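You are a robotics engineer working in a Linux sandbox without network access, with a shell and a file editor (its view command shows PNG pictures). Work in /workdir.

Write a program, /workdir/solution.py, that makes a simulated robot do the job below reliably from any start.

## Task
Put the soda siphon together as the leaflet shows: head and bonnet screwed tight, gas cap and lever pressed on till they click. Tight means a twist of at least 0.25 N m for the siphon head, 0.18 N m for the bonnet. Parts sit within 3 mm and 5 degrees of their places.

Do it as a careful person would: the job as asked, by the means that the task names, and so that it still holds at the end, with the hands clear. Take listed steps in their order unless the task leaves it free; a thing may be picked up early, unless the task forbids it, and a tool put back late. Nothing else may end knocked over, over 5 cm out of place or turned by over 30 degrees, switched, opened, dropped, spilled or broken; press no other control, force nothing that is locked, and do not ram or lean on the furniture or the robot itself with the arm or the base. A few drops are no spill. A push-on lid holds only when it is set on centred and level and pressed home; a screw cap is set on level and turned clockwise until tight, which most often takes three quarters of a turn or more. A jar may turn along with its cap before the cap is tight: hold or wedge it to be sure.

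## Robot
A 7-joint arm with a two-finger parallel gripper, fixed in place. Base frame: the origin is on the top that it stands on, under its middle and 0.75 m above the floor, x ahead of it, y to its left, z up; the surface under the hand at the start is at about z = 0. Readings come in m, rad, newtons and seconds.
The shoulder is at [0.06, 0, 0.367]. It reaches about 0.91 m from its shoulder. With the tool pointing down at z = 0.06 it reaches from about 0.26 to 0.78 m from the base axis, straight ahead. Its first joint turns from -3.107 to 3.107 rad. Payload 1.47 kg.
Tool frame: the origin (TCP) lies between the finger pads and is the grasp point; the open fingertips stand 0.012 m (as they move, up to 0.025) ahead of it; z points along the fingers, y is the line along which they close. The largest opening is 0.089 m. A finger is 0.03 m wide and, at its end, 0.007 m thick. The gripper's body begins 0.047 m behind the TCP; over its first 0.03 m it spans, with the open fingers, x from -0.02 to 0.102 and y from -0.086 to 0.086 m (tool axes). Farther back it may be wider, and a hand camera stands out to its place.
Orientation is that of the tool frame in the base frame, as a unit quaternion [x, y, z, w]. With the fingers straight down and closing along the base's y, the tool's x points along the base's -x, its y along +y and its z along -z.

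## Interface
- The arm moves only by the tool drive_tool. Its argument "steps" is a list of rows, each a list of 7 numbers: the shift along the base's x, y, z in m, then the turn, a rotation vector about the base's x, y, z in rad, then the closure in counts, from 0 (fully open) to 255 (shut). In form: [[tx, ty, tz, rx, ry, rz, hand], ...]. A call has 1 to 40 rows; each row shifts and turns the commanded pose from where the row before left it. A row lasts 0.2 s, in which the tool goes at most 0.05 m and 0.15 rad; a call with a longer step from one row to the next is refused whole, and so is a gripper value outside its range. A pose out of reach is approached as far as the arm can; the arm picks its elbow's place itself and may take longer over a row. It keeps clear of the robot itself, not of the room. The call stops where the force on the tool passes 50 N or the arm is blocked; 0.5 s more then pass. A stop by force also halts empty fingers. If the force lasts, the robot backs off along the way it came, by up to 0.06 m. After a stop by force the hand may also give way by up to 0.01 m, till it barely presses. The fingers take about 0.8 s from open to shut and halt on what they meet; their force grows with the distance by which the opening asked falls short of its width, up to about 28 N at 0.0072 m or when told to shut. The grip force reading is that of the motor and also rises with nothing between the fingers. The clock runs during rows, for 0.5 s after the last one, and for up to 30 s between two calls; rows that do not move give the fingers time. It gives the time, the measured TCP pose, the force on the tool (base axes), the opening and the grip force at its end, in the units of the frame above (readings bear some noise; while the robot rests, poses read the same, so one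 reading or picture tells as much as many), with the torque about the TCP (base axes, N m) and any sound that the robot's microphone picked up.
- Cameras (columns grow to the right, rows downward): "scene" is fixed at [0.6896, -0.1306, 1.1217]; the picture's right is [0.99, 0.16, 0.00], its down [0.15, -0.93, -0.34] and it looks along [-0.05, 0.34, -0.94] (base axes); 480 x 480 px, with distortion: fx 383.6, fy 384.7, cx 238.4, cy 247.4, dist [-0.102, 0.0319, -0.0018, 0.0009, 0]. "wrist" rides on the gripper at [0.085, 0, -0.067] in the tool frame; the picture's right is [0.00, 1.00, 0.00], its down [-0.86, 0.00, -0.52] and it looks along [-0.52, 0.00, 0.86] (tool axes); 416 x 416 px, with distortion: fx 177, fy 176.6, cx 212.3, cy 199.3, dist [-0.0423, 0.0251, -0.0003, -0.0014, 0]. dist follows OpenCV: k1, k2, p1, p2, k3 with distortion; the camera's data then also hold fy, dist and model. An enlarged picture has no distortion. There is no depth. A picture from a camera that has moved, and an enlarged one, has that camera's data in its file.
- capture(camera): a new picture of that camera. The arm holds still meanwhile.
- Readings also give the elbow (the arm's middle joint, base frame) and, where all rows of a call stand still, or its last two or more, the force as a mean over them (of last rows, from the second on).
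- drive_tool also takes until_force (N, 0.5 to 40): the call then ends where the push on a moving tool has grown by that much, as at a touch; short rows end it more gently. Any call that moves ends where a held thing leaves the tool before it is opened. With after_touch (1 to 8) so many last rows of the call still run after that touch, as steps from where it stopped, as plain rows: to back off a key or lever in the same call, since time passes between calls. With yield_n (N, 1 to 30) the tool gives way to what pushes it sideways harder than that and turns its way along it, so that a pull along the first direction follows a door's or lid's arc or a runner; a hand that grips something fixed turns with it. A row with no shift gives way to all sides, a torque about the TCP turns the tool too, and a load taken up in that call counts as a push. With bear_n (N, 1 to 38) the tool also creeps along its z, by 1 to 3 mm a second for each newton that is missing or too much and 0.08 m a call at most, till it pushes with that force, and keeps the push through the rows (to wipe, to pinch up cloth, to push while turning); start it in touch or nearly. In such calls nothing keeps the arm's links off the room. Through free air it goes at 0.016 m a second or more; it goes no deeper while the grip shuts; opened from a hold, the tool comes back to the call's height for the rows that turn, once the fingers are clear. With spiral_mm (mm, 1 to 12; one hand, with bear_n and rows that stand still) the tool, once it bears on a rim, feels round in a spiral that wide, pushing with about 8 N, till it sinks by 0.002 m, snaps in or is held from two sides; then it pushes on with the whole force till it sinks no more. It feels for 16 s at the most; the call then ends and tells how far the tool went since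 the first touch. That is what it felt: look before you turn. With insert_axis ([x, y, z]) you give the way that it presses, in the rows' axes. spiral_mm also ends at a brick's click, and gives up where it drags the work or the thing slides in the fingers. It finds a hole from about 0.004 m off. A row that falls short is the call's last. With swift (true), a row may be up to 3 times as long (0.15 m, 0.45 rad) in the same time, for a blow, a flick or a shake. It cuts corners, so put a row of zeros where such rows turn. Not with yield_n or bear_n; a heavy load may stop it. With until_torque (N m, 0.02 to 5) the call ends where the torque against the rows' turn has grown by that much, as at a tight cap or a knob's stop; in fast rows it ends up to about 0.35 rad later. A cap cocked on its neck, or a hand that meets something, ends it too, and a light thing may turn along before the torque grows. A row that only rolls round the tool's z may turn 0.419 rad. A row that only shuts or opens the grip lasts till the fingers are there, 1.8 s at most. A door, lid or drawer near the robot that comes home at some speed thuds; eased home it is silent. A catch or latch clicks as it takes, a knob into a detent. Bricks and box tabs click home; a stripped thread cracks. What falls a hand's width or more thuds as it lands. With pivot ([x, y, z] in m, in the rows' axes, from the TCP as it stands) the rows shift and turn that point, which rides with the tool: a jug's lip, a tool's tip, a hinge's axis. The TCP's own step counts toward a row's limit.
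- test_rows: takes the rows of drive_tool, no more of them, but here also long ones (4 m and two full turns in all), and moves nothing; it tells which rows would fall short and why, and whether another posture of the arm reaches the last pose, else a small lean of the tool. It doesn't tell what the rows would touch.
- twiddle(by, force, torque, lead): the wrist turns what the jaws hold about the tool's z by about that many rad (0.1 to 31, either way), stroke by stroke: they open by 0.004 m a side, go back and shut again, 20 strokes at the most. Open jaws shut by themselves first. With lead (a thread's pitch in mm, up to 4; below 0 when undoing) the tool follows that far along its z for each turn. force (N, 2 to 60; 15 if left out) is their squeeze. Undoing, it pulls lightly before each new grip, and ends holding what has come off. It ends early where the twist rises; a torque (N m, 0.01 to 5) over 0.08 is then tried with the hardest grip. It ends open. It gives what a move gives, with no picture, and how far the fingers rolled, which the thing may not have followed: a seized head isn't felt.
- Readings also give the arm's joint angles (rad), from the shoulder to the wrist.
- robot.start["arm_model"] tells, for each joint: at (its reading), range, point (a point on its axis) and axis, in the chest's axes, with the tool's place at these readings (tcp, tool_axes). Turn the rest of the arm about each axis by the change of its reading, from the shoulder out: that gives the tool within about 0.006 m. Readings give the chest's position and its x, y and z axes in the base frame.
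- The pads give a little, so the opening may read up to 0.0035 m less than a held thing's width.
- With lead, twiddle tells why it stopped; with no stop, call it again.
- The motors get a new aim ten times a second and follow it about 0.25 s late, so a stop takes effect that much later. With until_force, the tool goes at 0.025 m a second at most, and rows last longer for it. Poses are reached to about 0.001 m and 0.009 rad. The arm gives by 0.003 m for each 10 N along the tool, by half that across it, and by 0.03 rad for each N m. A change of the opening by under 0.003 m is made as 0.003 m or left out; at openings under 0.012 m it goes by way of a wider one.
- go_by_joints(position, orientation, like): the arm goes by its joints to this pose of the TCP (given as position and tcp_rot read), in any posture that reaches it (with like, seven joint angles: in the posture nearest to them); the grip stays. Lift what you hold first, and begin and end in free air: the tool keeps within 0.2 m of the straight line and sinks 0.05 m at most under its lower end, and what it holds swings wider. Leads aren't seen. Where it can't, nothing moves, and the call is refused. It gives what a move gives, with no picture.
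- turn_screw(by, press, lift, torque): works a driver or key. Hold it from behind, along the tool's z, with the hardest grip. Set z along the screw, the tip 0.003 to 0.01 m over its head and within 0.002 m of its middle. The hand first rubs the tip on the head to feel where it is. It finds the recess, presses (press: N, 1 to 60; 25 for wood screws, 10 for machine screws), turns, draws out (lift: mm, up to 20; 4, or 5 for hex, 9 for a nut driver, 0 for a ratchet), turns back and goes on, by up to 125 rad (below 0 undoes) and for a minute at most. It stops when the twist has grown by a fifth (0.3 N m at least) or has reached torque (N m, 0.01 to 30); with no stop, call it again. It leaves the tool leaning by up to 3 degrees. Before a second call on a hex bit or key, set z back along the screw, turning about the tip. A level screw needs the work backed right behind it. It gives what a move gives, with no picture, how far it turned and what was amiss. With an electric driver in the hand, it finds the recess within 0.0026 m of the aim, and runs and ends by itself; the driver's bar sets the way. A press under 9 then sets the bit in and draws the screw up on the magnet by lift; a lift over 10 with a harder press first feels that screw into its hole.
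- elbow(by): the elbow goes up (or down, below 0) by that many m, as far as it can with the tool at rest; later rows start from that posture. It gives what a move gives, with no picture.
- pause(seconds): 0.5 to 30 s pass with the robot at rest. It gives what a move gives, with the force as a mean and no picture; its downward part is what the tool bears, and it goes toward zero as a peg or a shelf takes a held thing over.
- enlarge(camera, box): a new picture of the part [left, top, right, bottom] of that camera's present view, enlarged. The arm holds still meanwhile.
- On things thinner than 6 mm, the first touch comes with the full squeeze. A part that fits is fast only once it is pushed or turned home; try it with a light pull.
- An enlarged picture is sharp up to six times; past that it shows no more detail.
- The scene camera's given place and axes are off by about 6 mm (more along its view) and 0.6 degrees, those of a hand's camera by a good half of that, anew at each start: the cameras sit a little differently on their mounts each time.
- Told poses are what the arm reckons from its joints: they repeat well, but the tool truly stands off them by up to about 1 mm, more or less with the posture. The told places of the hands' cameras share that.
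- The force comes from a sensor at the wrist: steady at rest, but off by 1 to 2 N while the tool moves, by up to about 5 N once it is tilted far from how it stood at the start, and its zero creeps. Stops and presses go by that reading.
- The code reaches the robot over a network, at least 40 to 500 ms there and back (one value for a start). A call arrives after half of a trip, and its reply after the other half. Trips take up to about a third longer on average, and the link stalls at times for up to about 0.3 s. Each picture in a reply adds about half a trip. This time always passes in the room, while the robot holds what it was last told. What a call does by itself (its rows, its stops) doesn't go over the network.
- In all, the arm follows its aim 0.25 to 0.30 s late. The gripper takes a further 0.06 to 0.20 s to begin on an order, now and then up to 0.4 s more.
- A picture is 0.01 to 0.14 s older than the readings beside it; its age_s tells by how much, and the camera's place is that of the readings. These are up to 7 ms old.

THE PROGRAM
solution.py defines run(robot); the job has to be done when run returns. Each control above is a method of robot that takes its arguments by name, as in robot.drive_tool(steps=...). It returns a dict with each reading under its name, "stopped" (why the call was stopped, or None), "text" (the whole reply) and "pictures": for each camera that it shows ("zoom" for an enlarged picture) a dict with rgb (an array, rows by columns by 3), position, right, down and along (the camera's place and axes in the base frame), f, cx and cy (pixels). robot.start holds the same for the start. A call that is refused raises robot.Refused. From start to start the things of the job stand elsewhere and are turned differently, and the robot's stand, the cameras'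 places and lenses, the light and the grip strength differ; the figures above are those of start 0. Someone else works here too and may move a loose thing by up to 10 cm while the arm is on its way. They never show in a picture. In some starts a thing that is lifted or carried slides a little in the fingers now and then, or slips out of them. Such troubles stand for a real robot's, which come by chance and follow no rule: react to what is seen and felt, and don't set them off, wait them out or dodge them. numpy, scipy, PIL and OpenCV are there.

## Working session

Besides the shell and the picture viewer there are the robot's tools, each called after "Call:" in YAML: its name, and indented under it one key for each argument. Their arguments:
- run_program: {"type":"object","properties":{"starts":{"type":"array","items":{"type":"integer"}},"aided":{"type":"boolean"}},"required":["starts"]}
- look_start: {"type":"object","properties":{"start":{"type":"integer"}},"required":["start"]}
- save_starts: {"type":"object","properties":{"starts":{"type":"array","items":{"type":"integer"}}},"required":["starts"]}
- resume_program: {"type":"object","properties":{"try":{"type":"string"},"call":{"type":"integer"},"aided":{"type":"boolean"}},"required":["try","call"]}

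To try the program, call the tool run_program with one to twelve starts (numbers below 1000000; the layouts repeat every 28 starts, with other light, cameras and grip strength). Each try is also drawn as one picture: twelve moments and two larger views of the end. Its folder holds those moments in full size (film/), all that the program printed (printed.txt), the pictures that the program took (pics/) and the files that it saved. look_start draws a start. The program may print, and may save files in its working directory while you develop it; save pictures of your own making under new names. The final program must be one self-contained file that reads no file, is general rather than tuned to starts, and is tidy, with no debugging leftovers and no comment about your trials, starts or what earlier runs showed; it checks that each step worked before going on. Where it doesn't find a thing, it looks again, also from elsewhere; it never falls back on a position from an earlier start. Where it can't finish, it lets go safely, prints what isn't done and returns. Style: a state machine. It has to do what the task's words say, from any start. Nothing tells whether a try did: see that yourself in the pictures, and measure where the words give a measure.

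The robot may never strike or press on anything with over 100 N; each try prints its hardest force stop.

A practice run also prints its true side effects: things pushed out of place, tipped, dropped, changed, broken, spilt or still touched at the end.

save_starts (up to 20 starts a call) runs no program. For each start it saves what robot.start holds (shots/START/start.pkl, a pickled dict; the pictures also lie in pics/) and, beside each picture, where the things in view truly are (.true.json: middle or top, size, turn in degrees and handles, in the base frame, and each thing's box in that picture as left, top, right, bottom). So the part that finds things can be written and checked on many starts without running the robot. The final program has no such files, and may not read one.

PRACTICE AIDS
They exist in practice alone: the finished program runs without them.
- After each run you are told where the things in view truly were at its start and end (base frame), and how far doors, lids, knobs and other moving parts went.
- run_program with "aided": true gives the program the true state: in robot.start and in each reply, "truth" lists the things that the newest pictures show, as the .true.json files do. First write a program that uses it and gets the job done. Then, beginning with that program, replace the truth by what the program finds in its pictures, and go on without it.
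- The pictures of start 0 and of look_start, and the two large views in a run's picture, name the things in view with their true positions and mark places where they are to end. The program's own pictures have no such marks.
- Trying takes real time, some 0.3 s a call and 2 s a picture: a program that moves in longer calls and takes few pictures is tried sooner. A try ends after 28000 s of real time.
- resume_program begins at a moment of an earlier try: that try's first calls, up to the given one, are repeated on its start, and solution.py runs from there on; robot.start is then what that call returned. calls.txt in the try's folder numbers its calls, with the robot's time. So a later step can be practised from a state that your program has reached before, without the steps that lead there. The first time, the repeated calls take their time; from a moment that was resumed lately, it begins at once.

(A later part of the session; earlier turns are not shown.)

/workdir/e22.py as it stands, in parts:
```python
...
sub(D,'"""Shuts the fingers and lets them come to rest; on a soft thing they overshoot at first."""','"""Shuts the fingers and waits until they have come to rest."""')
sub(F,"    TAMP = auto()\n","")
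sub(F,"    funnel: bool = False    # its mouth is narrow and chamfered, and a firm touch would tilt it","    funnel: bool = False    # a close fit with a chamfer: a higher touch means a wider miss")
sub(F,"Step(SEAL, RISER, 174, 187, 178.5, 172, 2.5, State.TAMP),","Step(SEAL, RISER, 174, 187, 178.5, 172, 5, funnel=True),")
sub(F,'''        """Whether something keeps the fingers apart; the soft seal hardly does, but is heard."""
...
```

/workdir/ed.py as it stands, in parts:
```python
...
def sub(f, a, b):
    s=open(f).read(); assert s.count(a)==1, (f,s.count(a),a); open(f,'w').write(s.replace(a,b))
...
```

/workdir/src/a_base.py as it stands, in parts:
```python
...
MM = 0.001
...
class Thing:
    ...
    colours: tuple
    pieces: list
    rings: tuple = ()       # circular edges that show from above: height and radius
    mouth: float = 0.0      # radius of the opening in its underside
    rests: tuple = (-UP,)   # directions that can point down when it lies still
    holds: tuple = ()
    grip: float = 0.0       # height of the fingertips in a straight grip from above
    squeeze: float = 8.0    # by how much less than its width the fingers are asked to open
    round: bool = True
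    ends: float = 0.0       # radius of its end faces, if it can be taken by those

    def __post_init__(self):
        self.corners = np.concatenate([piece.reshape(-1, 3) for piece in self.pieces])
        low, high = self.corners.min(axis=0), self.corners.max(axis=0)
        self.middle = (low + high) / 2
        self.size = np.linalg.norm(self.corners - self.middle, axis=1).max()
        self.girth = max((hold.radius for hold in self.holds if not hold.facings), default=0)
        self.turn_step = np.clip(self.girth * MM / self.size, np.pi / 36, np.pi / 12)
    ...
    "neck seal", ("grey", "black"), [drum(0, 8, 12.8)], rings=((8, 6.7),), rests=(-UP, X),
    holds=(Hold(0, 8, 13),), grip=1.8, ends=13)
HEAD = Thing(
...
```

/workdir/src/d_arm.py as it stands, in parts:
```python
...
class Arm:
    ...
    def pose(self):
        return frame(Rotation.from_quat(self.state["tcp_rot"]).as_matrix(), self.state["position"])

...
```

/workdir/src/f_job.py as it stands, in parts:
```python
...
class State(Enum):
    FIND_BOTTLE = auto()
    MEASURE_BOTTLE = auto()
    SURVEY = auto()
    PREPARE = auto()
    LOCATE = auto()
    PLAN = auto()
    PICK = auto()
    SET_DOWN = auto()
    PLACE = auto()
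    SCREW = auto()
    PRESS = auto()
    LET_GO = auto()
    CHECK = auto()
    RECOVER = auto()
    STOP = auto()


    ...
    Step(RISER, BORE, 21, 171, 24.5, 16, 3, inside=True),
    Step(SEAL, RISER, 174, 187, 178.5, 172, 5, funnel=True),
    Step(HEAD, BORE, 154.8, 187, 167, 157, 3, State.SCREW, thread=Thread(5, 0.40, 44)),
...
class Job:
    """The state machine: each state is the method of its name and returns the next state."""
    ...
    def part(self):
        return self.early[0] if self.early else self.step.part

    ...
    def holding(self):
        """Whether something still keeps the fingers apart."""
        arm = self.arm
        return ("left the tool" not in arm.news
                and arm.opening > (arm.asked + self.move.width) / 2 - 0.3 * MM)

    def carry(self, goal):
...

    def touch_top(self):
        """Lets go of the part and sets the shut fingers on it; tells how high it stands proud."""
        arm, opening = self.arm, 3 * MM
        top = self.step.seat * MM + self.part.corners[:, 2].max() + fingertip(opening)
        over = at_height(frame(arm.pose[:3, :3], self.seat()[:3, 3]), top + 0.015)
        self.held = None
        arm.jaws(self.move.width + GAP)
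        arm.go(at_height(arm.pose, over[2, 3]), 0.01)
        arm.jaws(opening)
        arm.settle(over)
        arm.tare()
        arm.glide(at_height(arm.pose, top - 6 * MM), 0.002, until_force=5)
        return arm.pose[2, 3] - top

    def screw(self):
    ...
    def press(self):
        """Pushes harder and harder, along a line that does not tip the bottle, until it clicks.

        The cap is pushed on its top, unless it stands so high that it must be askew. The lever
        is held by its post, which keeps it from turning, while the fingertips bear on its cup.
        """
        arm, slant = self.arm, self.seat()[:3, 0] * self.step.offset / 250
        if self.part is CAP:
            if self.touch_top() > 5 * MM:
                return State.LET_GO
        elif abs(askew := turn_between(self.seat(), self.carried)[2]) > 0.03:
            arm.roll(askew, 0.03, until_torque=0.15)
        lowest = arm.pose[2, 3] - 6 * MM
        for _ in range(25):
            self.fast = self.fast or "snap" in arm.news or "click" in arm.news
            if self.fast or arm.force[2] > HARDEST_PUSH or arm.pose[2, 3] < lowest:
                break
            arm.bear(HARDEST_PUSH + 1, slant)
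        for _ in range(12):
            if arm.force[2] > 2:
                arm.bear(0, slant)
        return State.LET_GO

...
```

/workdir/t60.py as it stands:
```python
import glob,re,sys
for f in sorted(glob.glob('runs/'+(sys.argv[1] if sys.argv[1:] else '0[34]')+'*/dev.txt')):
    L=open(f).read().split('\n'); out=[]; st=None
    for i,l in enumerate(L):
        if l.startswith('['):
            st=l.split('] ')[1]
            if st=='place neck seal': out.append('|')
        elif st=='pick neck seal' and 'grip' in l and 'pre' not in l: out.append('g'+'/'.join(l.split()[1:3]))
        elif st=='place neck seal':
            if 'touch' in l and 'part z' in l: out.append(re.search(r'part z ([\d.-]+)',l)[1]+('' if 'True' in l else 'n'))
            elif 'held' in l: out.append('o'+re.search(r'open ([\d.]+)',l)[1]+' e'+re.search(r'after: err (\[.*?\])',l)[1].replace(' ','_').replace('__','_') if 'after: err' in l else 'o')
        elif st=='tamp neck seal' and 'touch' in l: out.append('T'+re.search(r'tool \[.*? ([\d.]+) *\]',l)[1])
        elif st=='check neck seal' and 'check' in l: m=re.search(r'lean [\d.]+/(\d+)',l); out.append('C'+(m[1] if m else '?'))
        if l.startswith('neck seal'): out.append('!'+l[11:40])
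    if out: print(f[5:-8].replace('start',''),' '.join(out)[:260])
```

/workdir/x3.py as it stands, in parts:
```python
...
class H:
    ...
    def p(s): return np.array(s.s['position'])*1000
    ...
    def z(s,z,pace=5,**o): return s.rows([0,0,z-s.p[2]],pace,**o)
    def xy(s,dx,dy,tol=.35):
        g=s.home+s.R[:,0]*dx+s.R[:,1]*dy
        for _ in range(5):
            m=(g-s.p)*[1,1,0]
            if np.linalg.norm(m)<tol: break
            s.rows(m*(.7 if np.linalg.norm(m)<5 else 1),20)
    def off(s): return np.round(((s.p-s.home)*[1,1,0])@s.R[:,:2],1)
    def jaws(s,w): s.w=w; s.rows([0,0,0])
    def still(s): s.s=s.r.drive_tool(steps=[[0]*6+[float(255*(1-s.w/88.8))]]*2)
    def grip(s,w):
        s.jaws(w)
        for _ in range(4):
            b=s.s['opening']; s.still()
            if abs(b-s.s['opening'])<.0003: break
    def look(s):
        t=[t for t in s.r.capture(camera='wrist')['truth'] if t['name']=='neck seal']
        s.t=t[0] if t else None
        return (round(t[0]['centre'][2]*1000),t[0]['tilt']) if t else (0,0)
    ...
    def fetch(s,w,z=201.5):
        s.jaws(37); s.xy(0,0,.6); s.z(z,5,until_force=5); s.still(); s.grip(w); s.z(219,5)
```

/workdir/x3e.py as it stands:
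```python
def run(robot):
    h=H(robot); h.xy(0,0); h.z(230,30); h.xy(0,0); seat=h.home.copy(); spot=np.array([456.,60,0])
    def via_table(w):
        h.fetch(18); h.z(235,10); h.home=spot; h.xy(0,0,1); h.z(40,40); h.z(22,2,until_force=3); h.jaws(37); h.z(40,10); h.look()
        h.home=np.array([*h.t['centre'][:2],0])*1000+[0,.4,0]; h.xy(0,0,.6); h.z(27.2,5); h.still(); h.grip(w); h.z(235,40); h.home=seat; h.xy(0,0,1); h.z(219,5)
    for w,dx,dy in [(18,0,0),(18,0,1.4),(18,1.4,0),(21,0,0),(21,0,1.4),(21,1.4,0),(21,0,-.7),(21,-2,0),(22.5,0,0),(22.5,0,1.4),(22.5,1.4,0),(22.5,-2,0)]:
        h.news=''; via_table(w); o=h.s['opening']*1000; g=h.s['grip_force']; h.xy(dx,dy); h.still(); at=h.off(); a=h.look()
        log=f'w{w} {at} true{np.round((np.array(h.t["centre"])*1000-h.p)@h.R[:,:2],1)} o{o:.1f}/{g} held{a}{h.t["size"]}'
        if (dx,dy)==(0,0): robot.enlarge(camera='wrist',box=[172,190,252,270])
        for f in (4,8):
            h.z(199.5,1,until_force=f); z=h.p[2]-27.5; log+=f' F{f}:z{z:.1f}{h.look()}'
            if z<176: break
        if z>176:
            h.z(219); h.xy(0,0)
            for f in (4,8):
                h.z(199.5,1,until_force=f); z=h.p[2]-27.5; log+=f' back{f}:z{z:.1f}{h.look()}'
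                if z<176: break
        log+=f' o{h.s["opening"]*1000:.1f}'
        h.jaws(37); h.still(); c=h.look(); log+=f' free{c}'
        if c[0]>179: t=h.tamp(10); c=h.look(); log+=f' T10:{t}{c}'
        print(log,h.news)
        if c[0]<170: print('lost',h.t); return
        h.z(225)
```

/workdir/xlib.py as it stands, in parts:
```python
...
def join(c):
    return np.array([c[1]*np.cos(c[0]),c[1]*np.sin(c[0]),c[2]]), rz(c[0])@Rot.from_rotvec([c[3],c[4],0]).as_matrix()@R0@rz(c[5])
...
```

```bash
cd /workdir && python3 - <<'E'
s=open('x3e.py').read()
i=s.index("for w,dx,dy in"); j=s.index("\n",i)
s=s[:i]+"for w,dx,dy in [(18,*o) for o in [(0,0),(.8,0),(-.8,0),(1.3,0),(-1.3,0),(-1.8,0),(2.2,0),(-2.6,0),(0,-1.5),(0,2),(0,-2.5),(1.2,1.2),(-1.2,-1.2),(1.8,-1.8)]]+[(16,*o) for o in [(0,0),(-1.3,0),(0,1.5),(1.8,0),(-1.2,1.2),(0,-2.2)]]:"+s[j:]
s=s.replace("(4,8)","(8,12.8)")
open('x3f.py','w').write(s)
E
cat x3.py x3f.py > solution.py
```

```text
(no output)
```

Call:
resume_program:
  try: "043_start59"
  call: 210
  aided: true

```text
start 59: the program ran to its end; ended at 1592 s after 792 calls; force stops 0; side effects: none; picture: runs/051_start59/film.png
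truly, at the start (base frame, m): riser tube middle [0.256, 0.459, 0.101], turned -6.0 degrees; neck seal middle [0.499, 0.179, 0.004], turned 87.0 degrees; valve spring middle [0.456, 0.197, 0.011], turned 117.0 degrees; valve pin middle [0.335, 0.212, 0.021], turned -61.0 degrees; siphon head middle [0.643, 0.377, 0.02], turned 133.0 degrees; bonnet middle [0.589, 0.176, 0.014], turned 131.0 degrees; gas cap middle [0.57, 0.231, 0.008], turned 82.0 degrees; soda lever middle [0.735, 0.252, 0.02], turned 65.0 degrees; siphon bottle middle [0.45, 0.295, 0.088], turned 0.0 degrees
truly, at the end (base frame, m): riser tube middle [0.451, 0.295, 0.104], turned 11.0 degrees; neck seal middle [0.45, 0.295, 0.178], turned -154.0 degrees; valve spring middle [0.456, 0.197, 0.011], turned 117.0 degrees; valve pin middle [0.335, 0.212, 0.021], turned -61.0 degrees; siphon head middle [0.643, 0.377, 0.02], turned 133.0 degrees; bonnet middle [0.589, 0.176, 0.014], turned 131.0 degrees; gas cap middle [0.57, 0.231, 0.008], turned 82.0 degrees; soda lever middle [0.735, 0.252, 0.02], turned 65.0 degrees; siphon bottle middle [0.45, 0.295, 0.088], turned 0.0 degrees; peg board middle [0.309, 0.439, 0.084], turned -6.0 degrees
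026, 0.008] F8:z184.8(190, 0) F12.8:z173.0(178, 0) o24.2 free(178, 0) 
w18 [-1.1 -0.1] true[-0.4  0. ] o19.9/7.4 held(195, 0)[0.026, 0.026, 0.008] F8:z186.3(190, 1) F12.8:z184.5(189, 6) back8:z174.7(179, 6) o24.2 free(178, 0) 
w18 [-1.7 -0.2] true[0.2 0.2] o19.9/7.9 held(196, 0)[0.026, 0.026, 0.008] F8:z186.0(190, 3) F12.8:z181.7(189, 11) back8:z175.3(183, 11) o24.6 free(178, 0) 
w18 [ 1.8 -0.1] true[0.7 0.3] o19.9/7.9 held(195, 0)[0.026, 0.026, 0.008] F8:z185.5(189, 0) F12.8:z173.9(178, 0) o24.2 free(178, 0) 
w18 [-2.4 -0. ] true[-0.1 -0. ] o19.9/7.4 held(195, 0)[0.026, 0.026, 0.008] F8:z187.3(191, 0) F12.8:z181.4(189, 24) back8:z178.5(186, 24) back12.8:z178.4(186, 24) o24.6 free(186, 24) T10:215.2(185, 17) 
w18 [-0.  -1.2] true[-0.4  0.2] o20.3/6.3 held(196, 0)[0.026, 0.026, 0.008] F8:z185.3(190, 0) F12.8:z183.7(189, 4) back8:z173.3(179, 4) o24.6 free(178, 0) 
w18 [0.2 1.4] true[ 0.2 -0.3] o19.9/7.9 held(197, 0)[0.026, 0.026, 0.008] F8:z184.2(189, 0) F12.8:z173.1(178, 0) o24.2 free(178, 0) 
w18 [ 0.1 -2.6] true[0.5 0.7] o19.9/7.5 held(195, 0)[0.026, 0.026, 0.008] F8:z187.5(191, 0) F12.8:z184.1(190, 11) back8:z172.0(179, 4) o24.6 free(178, 0) 
w18 [1.  0.6] true[0.5 0.6] o19.9/7.4 held(195, 0)[0.026, 0.026, 0.008] F8:z173.8(178, 0) o24.2 free(178, 0) 
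w18 [-1.4 -1. ] true[1. 0.] o19.9/7.5 held(196, 0)[0.026, 0.026, 0.008] F8:z186.0(190, 0) F12.8:z184.6(190, 4) back8:z183.8(189, 3) back12.8:z173.4(179, 3) o24.2 free(178, 0) 
w18 [ 1.3 -1.6] true[ 1.3 -0.2] o19.9/7.3 held(196, 0)[0.026, 0.026, 0.008] F8:z186.9(191, 0) F12.8:z184.3(190, 9) back8:z173.6(180, 8) o25.0 free(178, 0) 
w16 [0.1 0.1] true[ 0.4 -0. ] o19.1/10.3 held(196, 0)[0.026, 0.026, 0.008] F8:z185.7(190, 0) F12.8:z174.1(178, 0) o24.2 free(178, 0) 
w16 [-0.9 -0.4] true[0.4 0.4] o19.1/10.4 held(195, 0)[0.026, 0.026, 0.008] F8:z186.3(190, 0) F12.8:z185.2(189, 1) back8:z174.3(178, 1) o24.2 free(178, 0) 
w16 [0.  1.1] true[ 0.4 -0. ] o19.1/10.1 held(196, 0)[0.026, 0.026, 0.008] F8:z184.4(190, 0) F12.8:z173.6(178, 0) o24.2 free(178, 0) 
w16 [ 2.  -0.4] true[0.5 0.6] o19.1/10.6 held(196, 0)[0.026, 0.026, 0.008] F8:z186.5(191, 0) F12.8:z183.6(189, 0) back8:z184.8(189, 0) back12.8:z173.4(178, 0) o24.2 free(178, 0) 
w16 [-1.1  1.5] true[ 1.6 -0.4] o19.1/10.5 held(196, 0)[0.026, 0.026, 0.008] F8:z185.5(189, 0) F12.8:z173.8(178, 0) o24.2 free(178, 0) 
w16 [ 0.2 -1.8] true[ 0.4 -0.1] o19.1/10.4 held(194, 0)[0.026, 0.026, 0.008] F8:z187.5(191, 0) F12.8:z186.1(191, 5) back8:z174.2(179, 4) o24.6 free(178, 0)
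```

```bash
cd /workdir
cat > e23.py <<'E'
from ed import *
sub(A,"grip=1.8, ends=13)","grip=1.8, squash=5, ends=13)")
sub(A,"    round: bool = True\n","    squash: float = 0.0     # by how much it may give in that grip\n    round: bool = True\n")
sub(F,"    SCREW = auto()\n","    TAMP = auto()\n    SCREW = auto()\n")
sub(F,"172, 5, funnel=True),","172, 7, State.TAMP, funnel=True),")
sub(F,'''        arm = self.arm
        return ("left the tool" not in arm.news
                and arm.opening > (arm.asked + self.move.width) / 2 - 0.3 * MM)
''','''        arm, width = self.arm, self.move.width - self.part.squash * MM
        return "left the tool" not in arm.news and arm.opening > (arm.asked + width) / 2 - 0.3 * MM
''')
sub(F,'''    def touch_top(self):
        """Lets go of the part and sets the shut fingers on it; tells how high it stands proud."""
        arm, opening = self.arm, 3 * MM
''','''    def touch_top(self, opening, force):
        """Lets go of the part and sets the fingertips on it; tells how high it stands proud."""
        arm = self.arm
''')
sub(F,'''0.002, until_force=5)
        return arm.pose[2, 3] - top
''','''0.002, until_force=force)
        return arm.pose[2, 3] - top

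    def tamp(self):
        """Lets the seal spring back to round, then pushes it down flat."""
        self.fast = abs(self.touch_top(0.017, 10)) < 3 * MM
        return State.LET_GO
''')
sub(F,"self.touch_top()","self.touch_top(0.003, 5)")
E
python3 e23.py && ./build.sh dev && awk 'length>100' src/[a-y]_*.py; grep -n "Thing(" src/a_base.py | head -20; sed -n '/^def run(robot):/,$p' src/z_dev.py | head -3; cat >> src/z_dev.py <<'E'
_STOP_AFTER = None
_chk = Job.check
def _chk2(j):
    r = _chk(j)
    if _STOP_AFTER and len(j.todo) <= 8 - _STOP_AFTER: return State.STOP
    return r
Job.check = _chk2
E
./build.sh dev; echo "_STOP_AFTER = 2; TRIES = 6" >> solution.py
```

```text
2035 solution.py
189:    return Thing("opening", ("black",), [drum(0, 0.01, radius)])
192:RISER = Thing(
197:SEAL = Thing(
200:HEAD = Thing(
208:SPRING = Thing(
211:PIN = Thing(
216:BONNET = Thing(
220:CAP = Thing(
223:LEVER = Thing(
235:HOLDER = Thing("holder", (), [drum(5, 26, 72, sides=6)])
236:POST = Thing("post", (), [drum(14, 168, 14, x=-55, y=15)])
237:BOTTLE = Thing(
241:BOARD = Thing(
244:SIPHON = Thing("finished siphon", (), [drum(0, 245, 72)])
245:WALL = Thing("wall", (), [box((-1000, 0), (-3000, 3000), (0, 2000))])
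246:STAND = Thing("robot's stand", (), [drum(0, 70, 112), drum(102, 450, 68, x=60)])
def run(robot):
    global _rng; _rng = np.random.default_rng(int(robot.start['pictures']['wrist']['rgb'].sum()))
    proxy = _Proxy(robot); job = Job(proxy); _JOB.append(job); t0 = _time.process_time()
2042 solution.py
```

Call:
run_program:
  starts: [111,113,59,100,47,96]
  aided: true

```text
start 111: the program ran to its end; ended at 267 s after 164 calls; force stops 0; side effects: none; picture: runs/052_start111/film.png
truly, at the start (base frame, m): riser tube middle [0.176, 0.453, 0.101], turned -6.0 degrees; neck seal middle [0.333, 0.285, 0.004], turned 36.0 degrees; valve pin middle [0.451, 0.416, 0.021], turned -162.0 degrees; siphon head middle [0.636, 0.374, 0.02], turned -4.0 degrees; bonnet middle [0.341, 0.199, 0.014], turned 31.0 degrees; gas cap middle [0.717, 0.198, 0.008], turned 84.0 degrees; soda lever middle [0.818, 0.346, 0.02], turned -116.0 degrees; peg board middle [0.229, 0.432, 0.084], turned -6.0 degrees; gas cartridge box middle [0.03, 0.645, 0.036], turned 6.0 degrees; siphon bottle middle [0.45, 0.295, 0.088], turned 0.0 degrees
truly, at the end (base frame, m): riser tube middle [0.45, 0.295, 0.104], turned -1.0 degrees; neck seal middle [0.45, 0.295, 0.178], turned 31.0 degrees; valve spring middle [0.471, 0.122, 0.011], turned 11.0 degrees; valve pin middle [0.451, 0.416, 0.021], turned -162.0 degrees; siphon head middle [0.636, 0.374, 0.02], turned -4.0 degrees; bonnet middle [0.341, 0.199, 0.014], turned 31.0 degrees; gas cap middle [0.717, 0.198, 0.008], turned 84.0 degrees; soda lever middle [0.603, 0.094, 0.02], turned -60.0 degrees; siphon bottle middle [0.45, 0.295, 0.088], turned 0.0 degrees; peg board middle [0.229, 0.432,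 0.084], turned -5.0 degrees; leaflet middle [0.749, 0.56, 0.133], turned -7.0 degrees
Not done: siphon head, valve spring, valve pin, bonnet, gas cap, soda lever
calls 164 t=266 cpu 36

start 113: the program ran to its end; ended at 254 s after 126 calls; force stops 0; side effects: none; picture: runs/052_start113/film.png
truly, at the start (base frame, m): riser tube middle [0.69, -0.371, 0.101], turned -164.0 degrees; neck seal middle [0.372, -0.443, 0.004], turned -144.0 degrees; valve spring middle [0.723, -0.232, 0.011], turned 90.0 degrees; valve pin middle [0.342, -0.18, 0.021], turned -112.0 degrees; siphon head middle [0.271, -0.337, 0.02], turned 83.0 degrees; bonnet middle [0.42, -0.17, 0.014], turned 51.0 degrees; gas cap middle [0.448, -0.064, 0.008], turned 107.0 degrees; soda lever middle [0.091, -0.306, 0.02], turned -136.0 degrees; leaflet middle [0.133, -0.608, 0.133], turned -178.0 degrees; siphon bottle middle [0.45, -0.295, 0.088], turned 180.0 degrees
truly, at the end (base frame, m): riser tube middle [0.45, -0.295, 0.104], turned -63.0 degrees; neck seal middle [0.451, -0.295, 0.178], turned 154.0 degrees; valve spring middle [0.723, -0.232, 0.011], turned 90.0 degrees; valve pin middle [0.342, -0.18, 0.021], turned -112.0 degrees; siphon head middle [0.271, -0.337, 0.02], turned 83.0 degrees; bonnet middle [0.42, -0.17, 0.014], turned 51.0 degrees; gas cap middle [0.448, -0.064, 0.008], turned 107.0 degrees; soda lever middle [0.091, -0.306, 0.02], turned -136.0 degrees; siphon bottle middle [0.45, -0.295, 0.088], turned 180.0 degrees; peg board middle [0.633, -0.372, 0.084], turned -163.0 degrees
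Not done: siphon head, valve spring, valve pin, bonnet, gas cap, soda lever
calls 126 t=254 cpu 39

start 59: the program ran to its end; ended at 255 s after 133 calls; force stops 0; side effects: none; picture: runs/052_start59/film.png
truly, at the start (base frame, m): riser tube middle [0.256, 0.459, 0.101], turned -6.0 degrees; neck seal middle [0.499, 0.179, 0.004], turned 87.0 degrees; valve spring middle [0.456, 0.197, 0.011], turned 117.0 degrees; valve pin middle [0.335, 0.212, 0.021], turned -61.0 degrees; siphon head middle [0.643, 0.377, 0.02], turned 133.0 degrees; bonnet middle [0.589, 0.176, 0.014], turned 131.0 degrees; gas cap middle [0.57, 0.231, 0.008], turned 82.0 degrees; soda lever middle [0.735, 0.252, 0.02], turned 65.0 degrees; siphon bottle middle [0.45, 0.295, 0.088], turned 0.0 degrees
truly, at the end (base frame, m): riser tube middle [0.451, 0.295, 0.104], turned 0.0 degrees; neck seal middle [0.45, 0.295, 0.178], turned 91.0 degrees; valve spring middle [0.456, 0.197, 0.011], turned 117.0 degrees; valve pin middle [0.335, 0.212, 0.021], turned -61.0 degrees; siphon head middle [0.643, 0.377, 0.02], turned 133.0 degrees; bonnet middle [0.589, 0.176, 0.014], turned 131.0 degrees; gas cap middle [0.57, 0.231, 0.008], turned 82.0 degrees; soda lever middle [0.735, 0.252, 0.02], turned 65.0 degrees; siphon bottle middle [0.45, 0.295, 0.088], turned 0.0 degrees; peg board middle [0.309, 0.439, 0.084], turned -5.0 degrees
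Not done: siphon head, valve spring, valve pin, bonnet, gas cap, soda lever
calls 133 t=254 cpu 35

start 100: the program ran to its end; ended at 254 s after 155 calls; force stops 0; side effects: none; picture: runs/052_start100/film.png
truly, at the start (base frame, m): riser tube middle [0.197, 0.18, 0.101], turned 30.0 degrees; neck seal middle [0.46, 0.377, 0.004], turned -3.0 degrees; valve spring middle [0.316, 0.196, 0.025], turned -65.0 degrees; valve pin middle [0.378, 0.182, 0.021], turned 50.0 degrees; siphon head middle [0.826, 0.14, 0.02], turned -95.0 degrees; bonnet middle [0.501, 0.09, 0.014], turned -49.0 degrees; gas cap middle [0.693, 0.052, 0.008], turned 41.0 degrees; soda lever middle [0.702, 0.255, 0.02], turned -69.0 degrees; siphon bottle middle [0.5, 0.245, 0.088], turned 0.0 degrees; peg board middle [0.252, 0.195, 0.084], turned 30.0 degrees
truly, at the end (base frame, m): riser tube middle [0.5, 0.245, 0.104], turned 121.0 degrees; neck seal middle [0.5, 0.245, 0.178], turned 126.0 degrees; valve spring middle [0.316, 0.196, 0.025], turned -65.0 degrees; valve pin middle [0.378, 0.182, 0.021], turned 50.0 degrees; siphon head middle [0.826, 0.14, 0.02], turned -95.0 degrees; bonnet middle [0.501, 0.09, 0.014], turned -49.0 degrees; gas cap middle [0.693, 0.052, 0.008], turned 41.0 degrees; soda lever middle [0.702, 0.255, 0.02], turned -69.0 degrees; siphon bottle middle [0.5, 0.245, 0.088], turned 0.0 degrees; peg board middle [0.253, 0.195, 0.084], turned 30.0 degrees
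neck seal, PICK: the fingers shut to 16.4 mm
Not done: siphon head, valve spring, valve pin, bonnet, gas cap, soda lever
calls 155 t=254 cpu 39

start 47: the program ran to its end; ended at 360 s after 182 calls; force stops 0; side effects: none; picture: runs/052_start47/film.png
truly, at the start (base frame, m): riser tube middle [0.386, 0.365, 0.101], turned 21.0 degrees; neck seal middle [0.547, 0.104, 0.004], turned -55.0 degrees; valve spring middle [0.461, 0.133, 0.011], turned 97.0 degrees; valve pin middle [0.281, 0.285, 0.021], turned -177.0 degrees; siphon head middle [0.75, 0.365, 0.02], turned -122.0 degrees; bonnet middle [0.765, 0.125, 0.014], turned 95.0 degrees; gas cap middle [0.734, 0.256, 0.008], turned -21.0 degrees; soda lever middle [0.595, 0.359, 0.02], turned 157.0 degrees; siphon bottle middle [0.6, 0.245, 0.088], turned 0.0 degrees
truly, at the end (base frame, m): riser tube middle [0.6, 0.245, 0.104], turned 90.0 degrees; neck seal middle [0.6, 0.245, 0.178], turned 55.0 degrees; valve spring middle [0.461, 0.133, 0.011], turned 97.0 degrees; valve pin middle [0.281, 0.285, 0.021], turned -177.0 degrees; siphon head middle [0.75, 0.365, 0.02], turned -122.0 degrees; bonnet middle [0.765, 0.125, 0.014], turned 95.0 degrees; gas cap middle [0.452, -0.006, 0.008], turned 22.0 degrees; soda lever middle [0.595, 0.359, 0.02], turned 157.0 degrees; siphon bottle middle [0.6, 0.245, 0.088], turned 0.0 degrees; peg board middle [0.442, 0.371, 0.084], turned 21.0 degrees; leaflet middle [0.841, 0.566, 0.133], turned 5.0 degrees
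neck seal, PICK: it has been moved
neck seal, LOCATE: it is not where it was seen
Not done: siphon head, valve spring, valve pin, bonnet, gas cap, soda lever
calls 182 t=360 cpu 64

start 96: the program ran to its end; ended at 416 s after 255 calls; force stops 0; side effects: none; picture: runs/052_start96/film.png
truly, at the start (base frame, m): riser tube middle [0.753, -0.193, 0.101], turned -180.0 degrees; neck seal middle [0.355, -0.073, 0.004], turned 43.0 degrees; valve spring middle [0.606, -0.208, 0.011], turned -113.0 degrees; valve pin middle [0.482, 0.012, 0.021], turned -58.0 degrees; siphon head middle [0.396, 0.033, 0.02], turned -6.0 degrees; bonnet middle [0.303, -0.277, 0.014], turned -83.0 degrees; gas cap middle [0.15, -0.302, 0.008], turned -161.0 degrees; soda lever middle [0.349, -0.151, 0.02], turned -177.0 degrees; leaflet middle [0.302, -0.454, 0.133], turned -177.0 degrees
truly, at the end (base frame, m): riser tube middle [0.5, -0.145, 0.104], turned -90.0 degrees; neck seal middle [0.5, -0.145, 0.178], turned -64.0 degrees; valve spring middle [0.606, -0.208, 0.011], turned -113.0 degrees; valve pin middle [0.482, 0.012, 0.021], turned -58.0 degrees; siphon head middle [0.396, 0.033, 0.02], turned -6.0 degrees; soda lever middle [0.349, -0.151, 0.02], turned -177.0 degrees; siphon bottle middle [0.5, -0.145, 0.088], turned -180.0 degrees; peg board middle [0.697, -0.178, 0.084], turned -180.0 degrees; leaflet middle [0.302, -0.454, 0.133], turned -177.0 degrees
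Not done: siphon head, valve spring, valve pin, bonnet, gas cap, soda lever
calls 255 t=416 cpu 34
```

```bash
cd /workdir; python3 t60.py 052; grep -A30 "place neck seal" runs/052_start96/dev.txt | cut -c1-150 | head -36; grep -B12 -A8 "shut to 16.4" runs/052_start100/dev.txt | cut -c1-170
```

```text
052_100 g16.4/0.0 !PICK: the fingers shut to 16. g21.6/12.5 | o21.6 e[-0.4_0.6_-0.7] 184.2 182.1 182.1 176.1n T204.5 C0
052_111 g21.6/9.7 | o21.6 e[-0.1_0.2_-0.4] 173.7n T206.9 C0
052_113 g21.6/10.1 | o21.6 e[0.5_0.1_0.2] 184.2 173.3n T206.7 C0
052_47 !PICK: it has been moved !LOCATE: it is not where it wa g20.4/10.9 | o20.4 e[_0.5_0._-0.2] 173.0n T206.6 C0
052_59 g21.1/9.3 | o21.1 e[-0.4_0.__0.2] 185.3 184.0 176.8 T207.2 C0
052_96 g21.1/10.8 | o21.1 e[_0.2_0.3_-0.1] 185.8 185.1 183.9 184.4 184.0 183.7 183.7 183.4 183.4 183.8 183.6 184.0 183.7 184.3 184.5 183.3 182.8 183.1 183.0 183.1 182.8 183.9 183.6 184.4 184.3 182.5 178.8 182.7 182.5 182.7 182.4 182.0 178.8 182.3 182.1 182.8 182.7 18
[100 t=179] place neck seal
    held sups [0.46, 0.47, 0.43, 0.43] open 21.1 moved [-0.   0.  -0.9] before: err [0.2 0.3 0.8] lean 0.2/0 after: err [ 0.2  0.3 -0.1] lean 0.1/0
    touch True part z 185.8 tool [ 501.4 -145.1  214.7] F [-0.3  0.1  0.3]
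    touch True part z 185.1 tool [ 501.1 -144.3  214. ] F [-0.4  0.   0.3]
    touch True part z 183.9 tool [ 501.4 -144.4  212.8] F [0.2 0.1 0.2]
    touch True part z 184.4 tool [ 502.1 -143.6  213.3] F [-0.7 -0.2  0.4]
    touch True part z 184.0 tool [ 502.2 -143.6  212.9] F [-0.5 -0.2  0.4]
    touch True part z 183.7 tool [ 501.4 -143.3  212.6] F [-0.3  0.2  0.2]
    touch True part z 183.7 tool [ 501.5 -143.3  212.6] F [-1.1  0.4  1.3]
    touch True part z 183.4 tool [ 501.6 -143.   212.3] F [-0.1  0.5  0.2]
    touch True part z 183.4 tool [ 501.6 -142.8  212.3] F [-0.3  0.5  0.7]
    touch True part z 183.8 tool [ 502.2 -142.5  212.7] F [-0.5  0.2  0.8]
    touch True part z 183.6 tool [ 502.  -142.5  212.5] F [-0.5  0.3  1. ]
    touch True part z 184.0 tool [ 501.6 -142.2  212.9] F [0.2 0.3 0.7]
    touch True part z 183.7 tool [ 501.7 -142.7  212.6] F [-0.5  0.1  0.7]
    touch True part z 184.3 tool [ 502.2 -142.5  213.2] F [-0.2  0.   0.6]
    touch True part z 184.5 tool [ 503.2 -142.8  213.4] F [-0.3  0.3  1.3]
    touch True part z 183.3 tool [ 501.  -142.4  212.2] F [-0.2 -0.2  1.4]
    touch True part z 182.8 tool [ 500.6 -143.   211.7] F [-0.2 -0.5  0.9]
    touch True part z 183.1 tool [ 500.8 -143.1  212. ] F [-0.1  0.1  0.5]
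    touch True part z 183.0 tool [ 501.  -143.2  211.9] F [-0.3  0.1  1.3]
    touch True part z 183.1 tool [ 500.6 -143.1  212. ] F [-0.6  0.1  0.7]
    touch True part z 182.8 tool [ 500.5 -143.3  211.7] F [-0.3 -0.6  0.9]
    touch True part z 183.9 tool [ 501.4 -141.9  212.8] F [-0.5  0.   0.7]
    touch True part z 183.6 tool [ 501.2 -142.1  212.5] F [-0.4 -0.4  0.6]
    touch True part z 184.4 tool [ 501.4 -141.2  213.3] F [-0.2  0.2  0.7]
    touch True part z 184.3 tool [ 501.3 -141.3  213.2] F [-0.5 -0.2  0.7]
    touch True part z 182.5 tool [ 500.3 -143.3  211.4] F [-0.3 -0.3  0.8]
    touch True part z 178.8 tool [ 499.9 -143.4  207.7] F [-0.1 -1.5  1.2]
    touch True part z 182.7 tool [ 500.3 -143.   211.6] F [ 0.1 -0.3  0.6]
    touch True part z 182.5 tool [ 500.4 -143.2  211.4] F [-0.1 -0.4  0.8]
    held sups [0.82, 0.62, 0.54, 0.46] open 12.0 moved [ 1.  -0.   0.1] before: err [-2.2 -0.1 -1.8] lean 0.2/3 after: err [-1.2 -0.1 -1.7] lean 0.8/3
    touch True part z 19.6 tool [499.3 244.8 204.8] F [-0.3  0.3  0.2]
[84 t=146] let_go riser tube
[87 t=150] check riser tube
    check riser tube sup 0.86 moved [-0.  -0.9  0.5] yaw 0.1 err [ 0.3 -0.2  0.5] lean 0.0/0
[94 t=159] locate neck seal
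    located sup 0.82  err [-0.3 -0.8  0. ] lean 0.0/0
[100 t=168] plan neck seal
    tilt 0>0 width 26.0 final True goal [500.3 243.7 174. ]
[100 t=168] pick neck seal
    pre-grasp sup 0.83 moved [-0.5  0.4 -0.2] err [-0.7 -0.5 -0.1] lean 0.1/0
    grip 16.4 0.0 F [-0.6  0.   0.7]
neck seal, PICK: the fingers shut to 16.4 mm
[107 t=178] recover neck seal
[110 t=182] locate neck seal
    located sup 0.81  err [ 0.  -1.6  0. ] lean 0.0/0
[116 t=190] plan neck seal
    tilt 0>0 width 26.0 final True goal [500.3 243.7 174. ]
[116 t=190] pick neck seal
    pre-grasp sup 0.86 moved [-0.4  0.4 -0.2] err [-0.4 -1.2 -0.2] lean 0.0/0
    grip 21.6 12.5 F [ 0.  -0.3  0.1]
```

```bash
cd /workdir && cat > x3g.py <<'E'
def run(robot):
    h=H(robot); h.xy(0,0); h.z(230,30); h.xy(0,0); seat=h.home.copy(); spot=np.array([456.,60,0]); out=[]
    def via_table(w):
        h.fetch(18); h.z(235,20); h.home=spot; h.xy(0,0,3); h.z(40,40); h.z(22,2,until_force=3); h.jaws(37); h.z(40,10); h.look()
        h.home=np.array([*h.t['centre'][:2],0])*1000+[0,.4,0]; h.xy(0,0,.8); h.z(27.2,5); h.grip(w); h.z(235,40); h.home=seat; h.xy(0,0,3); h.z(219,5)
    offs=[(r*np.cos(a),r*np.sin(a)) for r,a in zip([.3,.6,.9,1.2,1.5,1.8,.7,1,1.3,1.6,1.1,1.4,2,1.2,.9,1.7],np.arange(16)*2.4)]
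    for dx,dy in offs:
      for mode in ('drop','ease'):
        h.news=''; via_table(18); h.xy(dx,dy); h.still(); at=h.off()
        h.z(199.5,1,until_force=4); z=h.p[2]-27.5; log=f'{mode} {at} z{z:.1f}'
        if mode=='ease' and z>177:
            h.grip(22); log+=f' o{h.s["opening"]*1000:.1f}'; h.z(199.5,1,until_force=5); log+=f' z{h.p[2]-27.5:.1f}'
        h.jaws(37); h.still(); c=h.look(); log+=f' {c}'
        if c[0]>179: t=h.tamp(10); c=h.look(); log+=f' T{c}'
        out.append(log+h.news)
        if c[0]<170: out.append('lost'); break
        h.z(225)
      if c[0]<170: break
    open('out.txt','w').write('\n'.join(sorted(out))+'\n')
E
cat x3.py x3g.py > solution.py
```

```text
(no output)
```

Call:
resume_program:
  try: "043_start59"
  call: 210
  aided: true

```text
start 59: the program ran to its end; ended at 1732 s after 883 calls; force stops 0; side effects: none; picture: runs/053_start59/film.png
truly, at the start (base frame, m): riser tube middle [0.256, 0.459, 0.101], turned -6.0 degrees; neck seal middle [0.499, 0.179, 0.004], turned 87.0 degrees; valve spring middle [0.456, 0.197, 0.011], turned 117.0 degrees; valve pin middle [0.335, 0.212, 0.021], turned -61.0 degrees; siphon head middle [0.643, 0.377, 0.02], turned 133.0 degrees; bonnet middle [0.589, 0.176, 0.014], turned 131.0 degrees; gas cap middle [0.57, 0.231, 0.008], turned 82.0 degrees; soda lever middle [0.735, 0.252, 0.02], turned 65.0 degrees; siphon bottle middle [0.45, 0.295, 0.088], turned 0.0 degrees
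truly, at the end (base frame, m): riser tube middle [0.45, 0.295, 0.104], turned 23.0 degrees; neck seal middle [0.65, -0.025, 0.004], turned -89.0 degrees; valve spring middle [0.456, 0.197, 0.011], turned 117.0 degrees; valve pin middle [0.335, 0.212, 0.021], turned -61.0 degrees; siphon head middle [0.643, 0.377, 0.02], turned 133.0 degrees; bonnet middle [0.589, 0.176, 0.014], turned 131.0 degrees; gas cap middle [0.57, 0.231, 0.008], turned 82.0 degrees; soda lever middle [0.735, 0.252, 0.02], turned 65.0 degrees; siphon bottle middle [0.45, 0.294, 0.088], turned 0.0 degrees; peg board middle [0.309, 0.439, 0.084], turned -6.0 degrees
```

```bash
cd /workdir; cat runs/053_start59/out.txt
```

```text
drop [ 0.3 -0.5] z186.2 (186, 26) T(186, 24)
drop [ 0.8 -0.4] z185.3 (186, 26) T(186, 24)
drop [-0.  -1.3] z186.3 (185, 17) T(178, 0)
drop [-0.2 -0.8] z186.0 (186, 43) T(185, 46)
drop [-0.6  0.8] z185.7 (186, 41) T(186, 40)
drop [-1.1  0.4] z185.5 (184, 14) T(178, 0)
drop [-2. -1.] z186.1 (186, 45) T(186, 45)
drop [0.1 0.1] z184.9 (178, 0)
drop [0.6 0.6] z184.8 (178, 0)
drop [0.8 0.3] z184.4 (178, 0)
drop [0.8 1.1] z186.1 (185, 20) T(178, 0)
drop [0.8 1.8] z186.5 (186, 44) T(186, 45)
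ease [ 0.1 -1. ] z186.5 o20.3 z185.3 (178, 0)
ease [ 0.4 -0.7] z185.5 o22.6 z179.5 (178, 0)
ease [ 1.7 -1.4] z186.8 o21.5 z185.5 (185, 46) T(186, 42)
ease [-0.3  0.5] z185.5 o25.7 z173.7 (178, 0)
ease [-0.6  0.6] z184.3 o25.0 z173.4 (178, 0)
ease [-0.7 -1. ] z186.6 o22.2 z183.0 (184, 14) T(178, 0)
ease [-1.1  0.7] z184.2 o24.2 z183.8 (186, 21) T(185, 18)
ease [-1.4  0.2] z186.3 o24.2 z186.2 (185, 46) T(186, 45)
ease [0.2 1.8] z171.9 (4, 180)thud, thudLEFT
ease [0.4 1.1] z184.2 o25.4 z173.5 (178, 0)
ease [0.7 0.3] z184.9 o24.2 z174.0 (178, 0)
ease [0.8 0.2] z185.6 o22.6 z178.7 (178, 0)
lost
```

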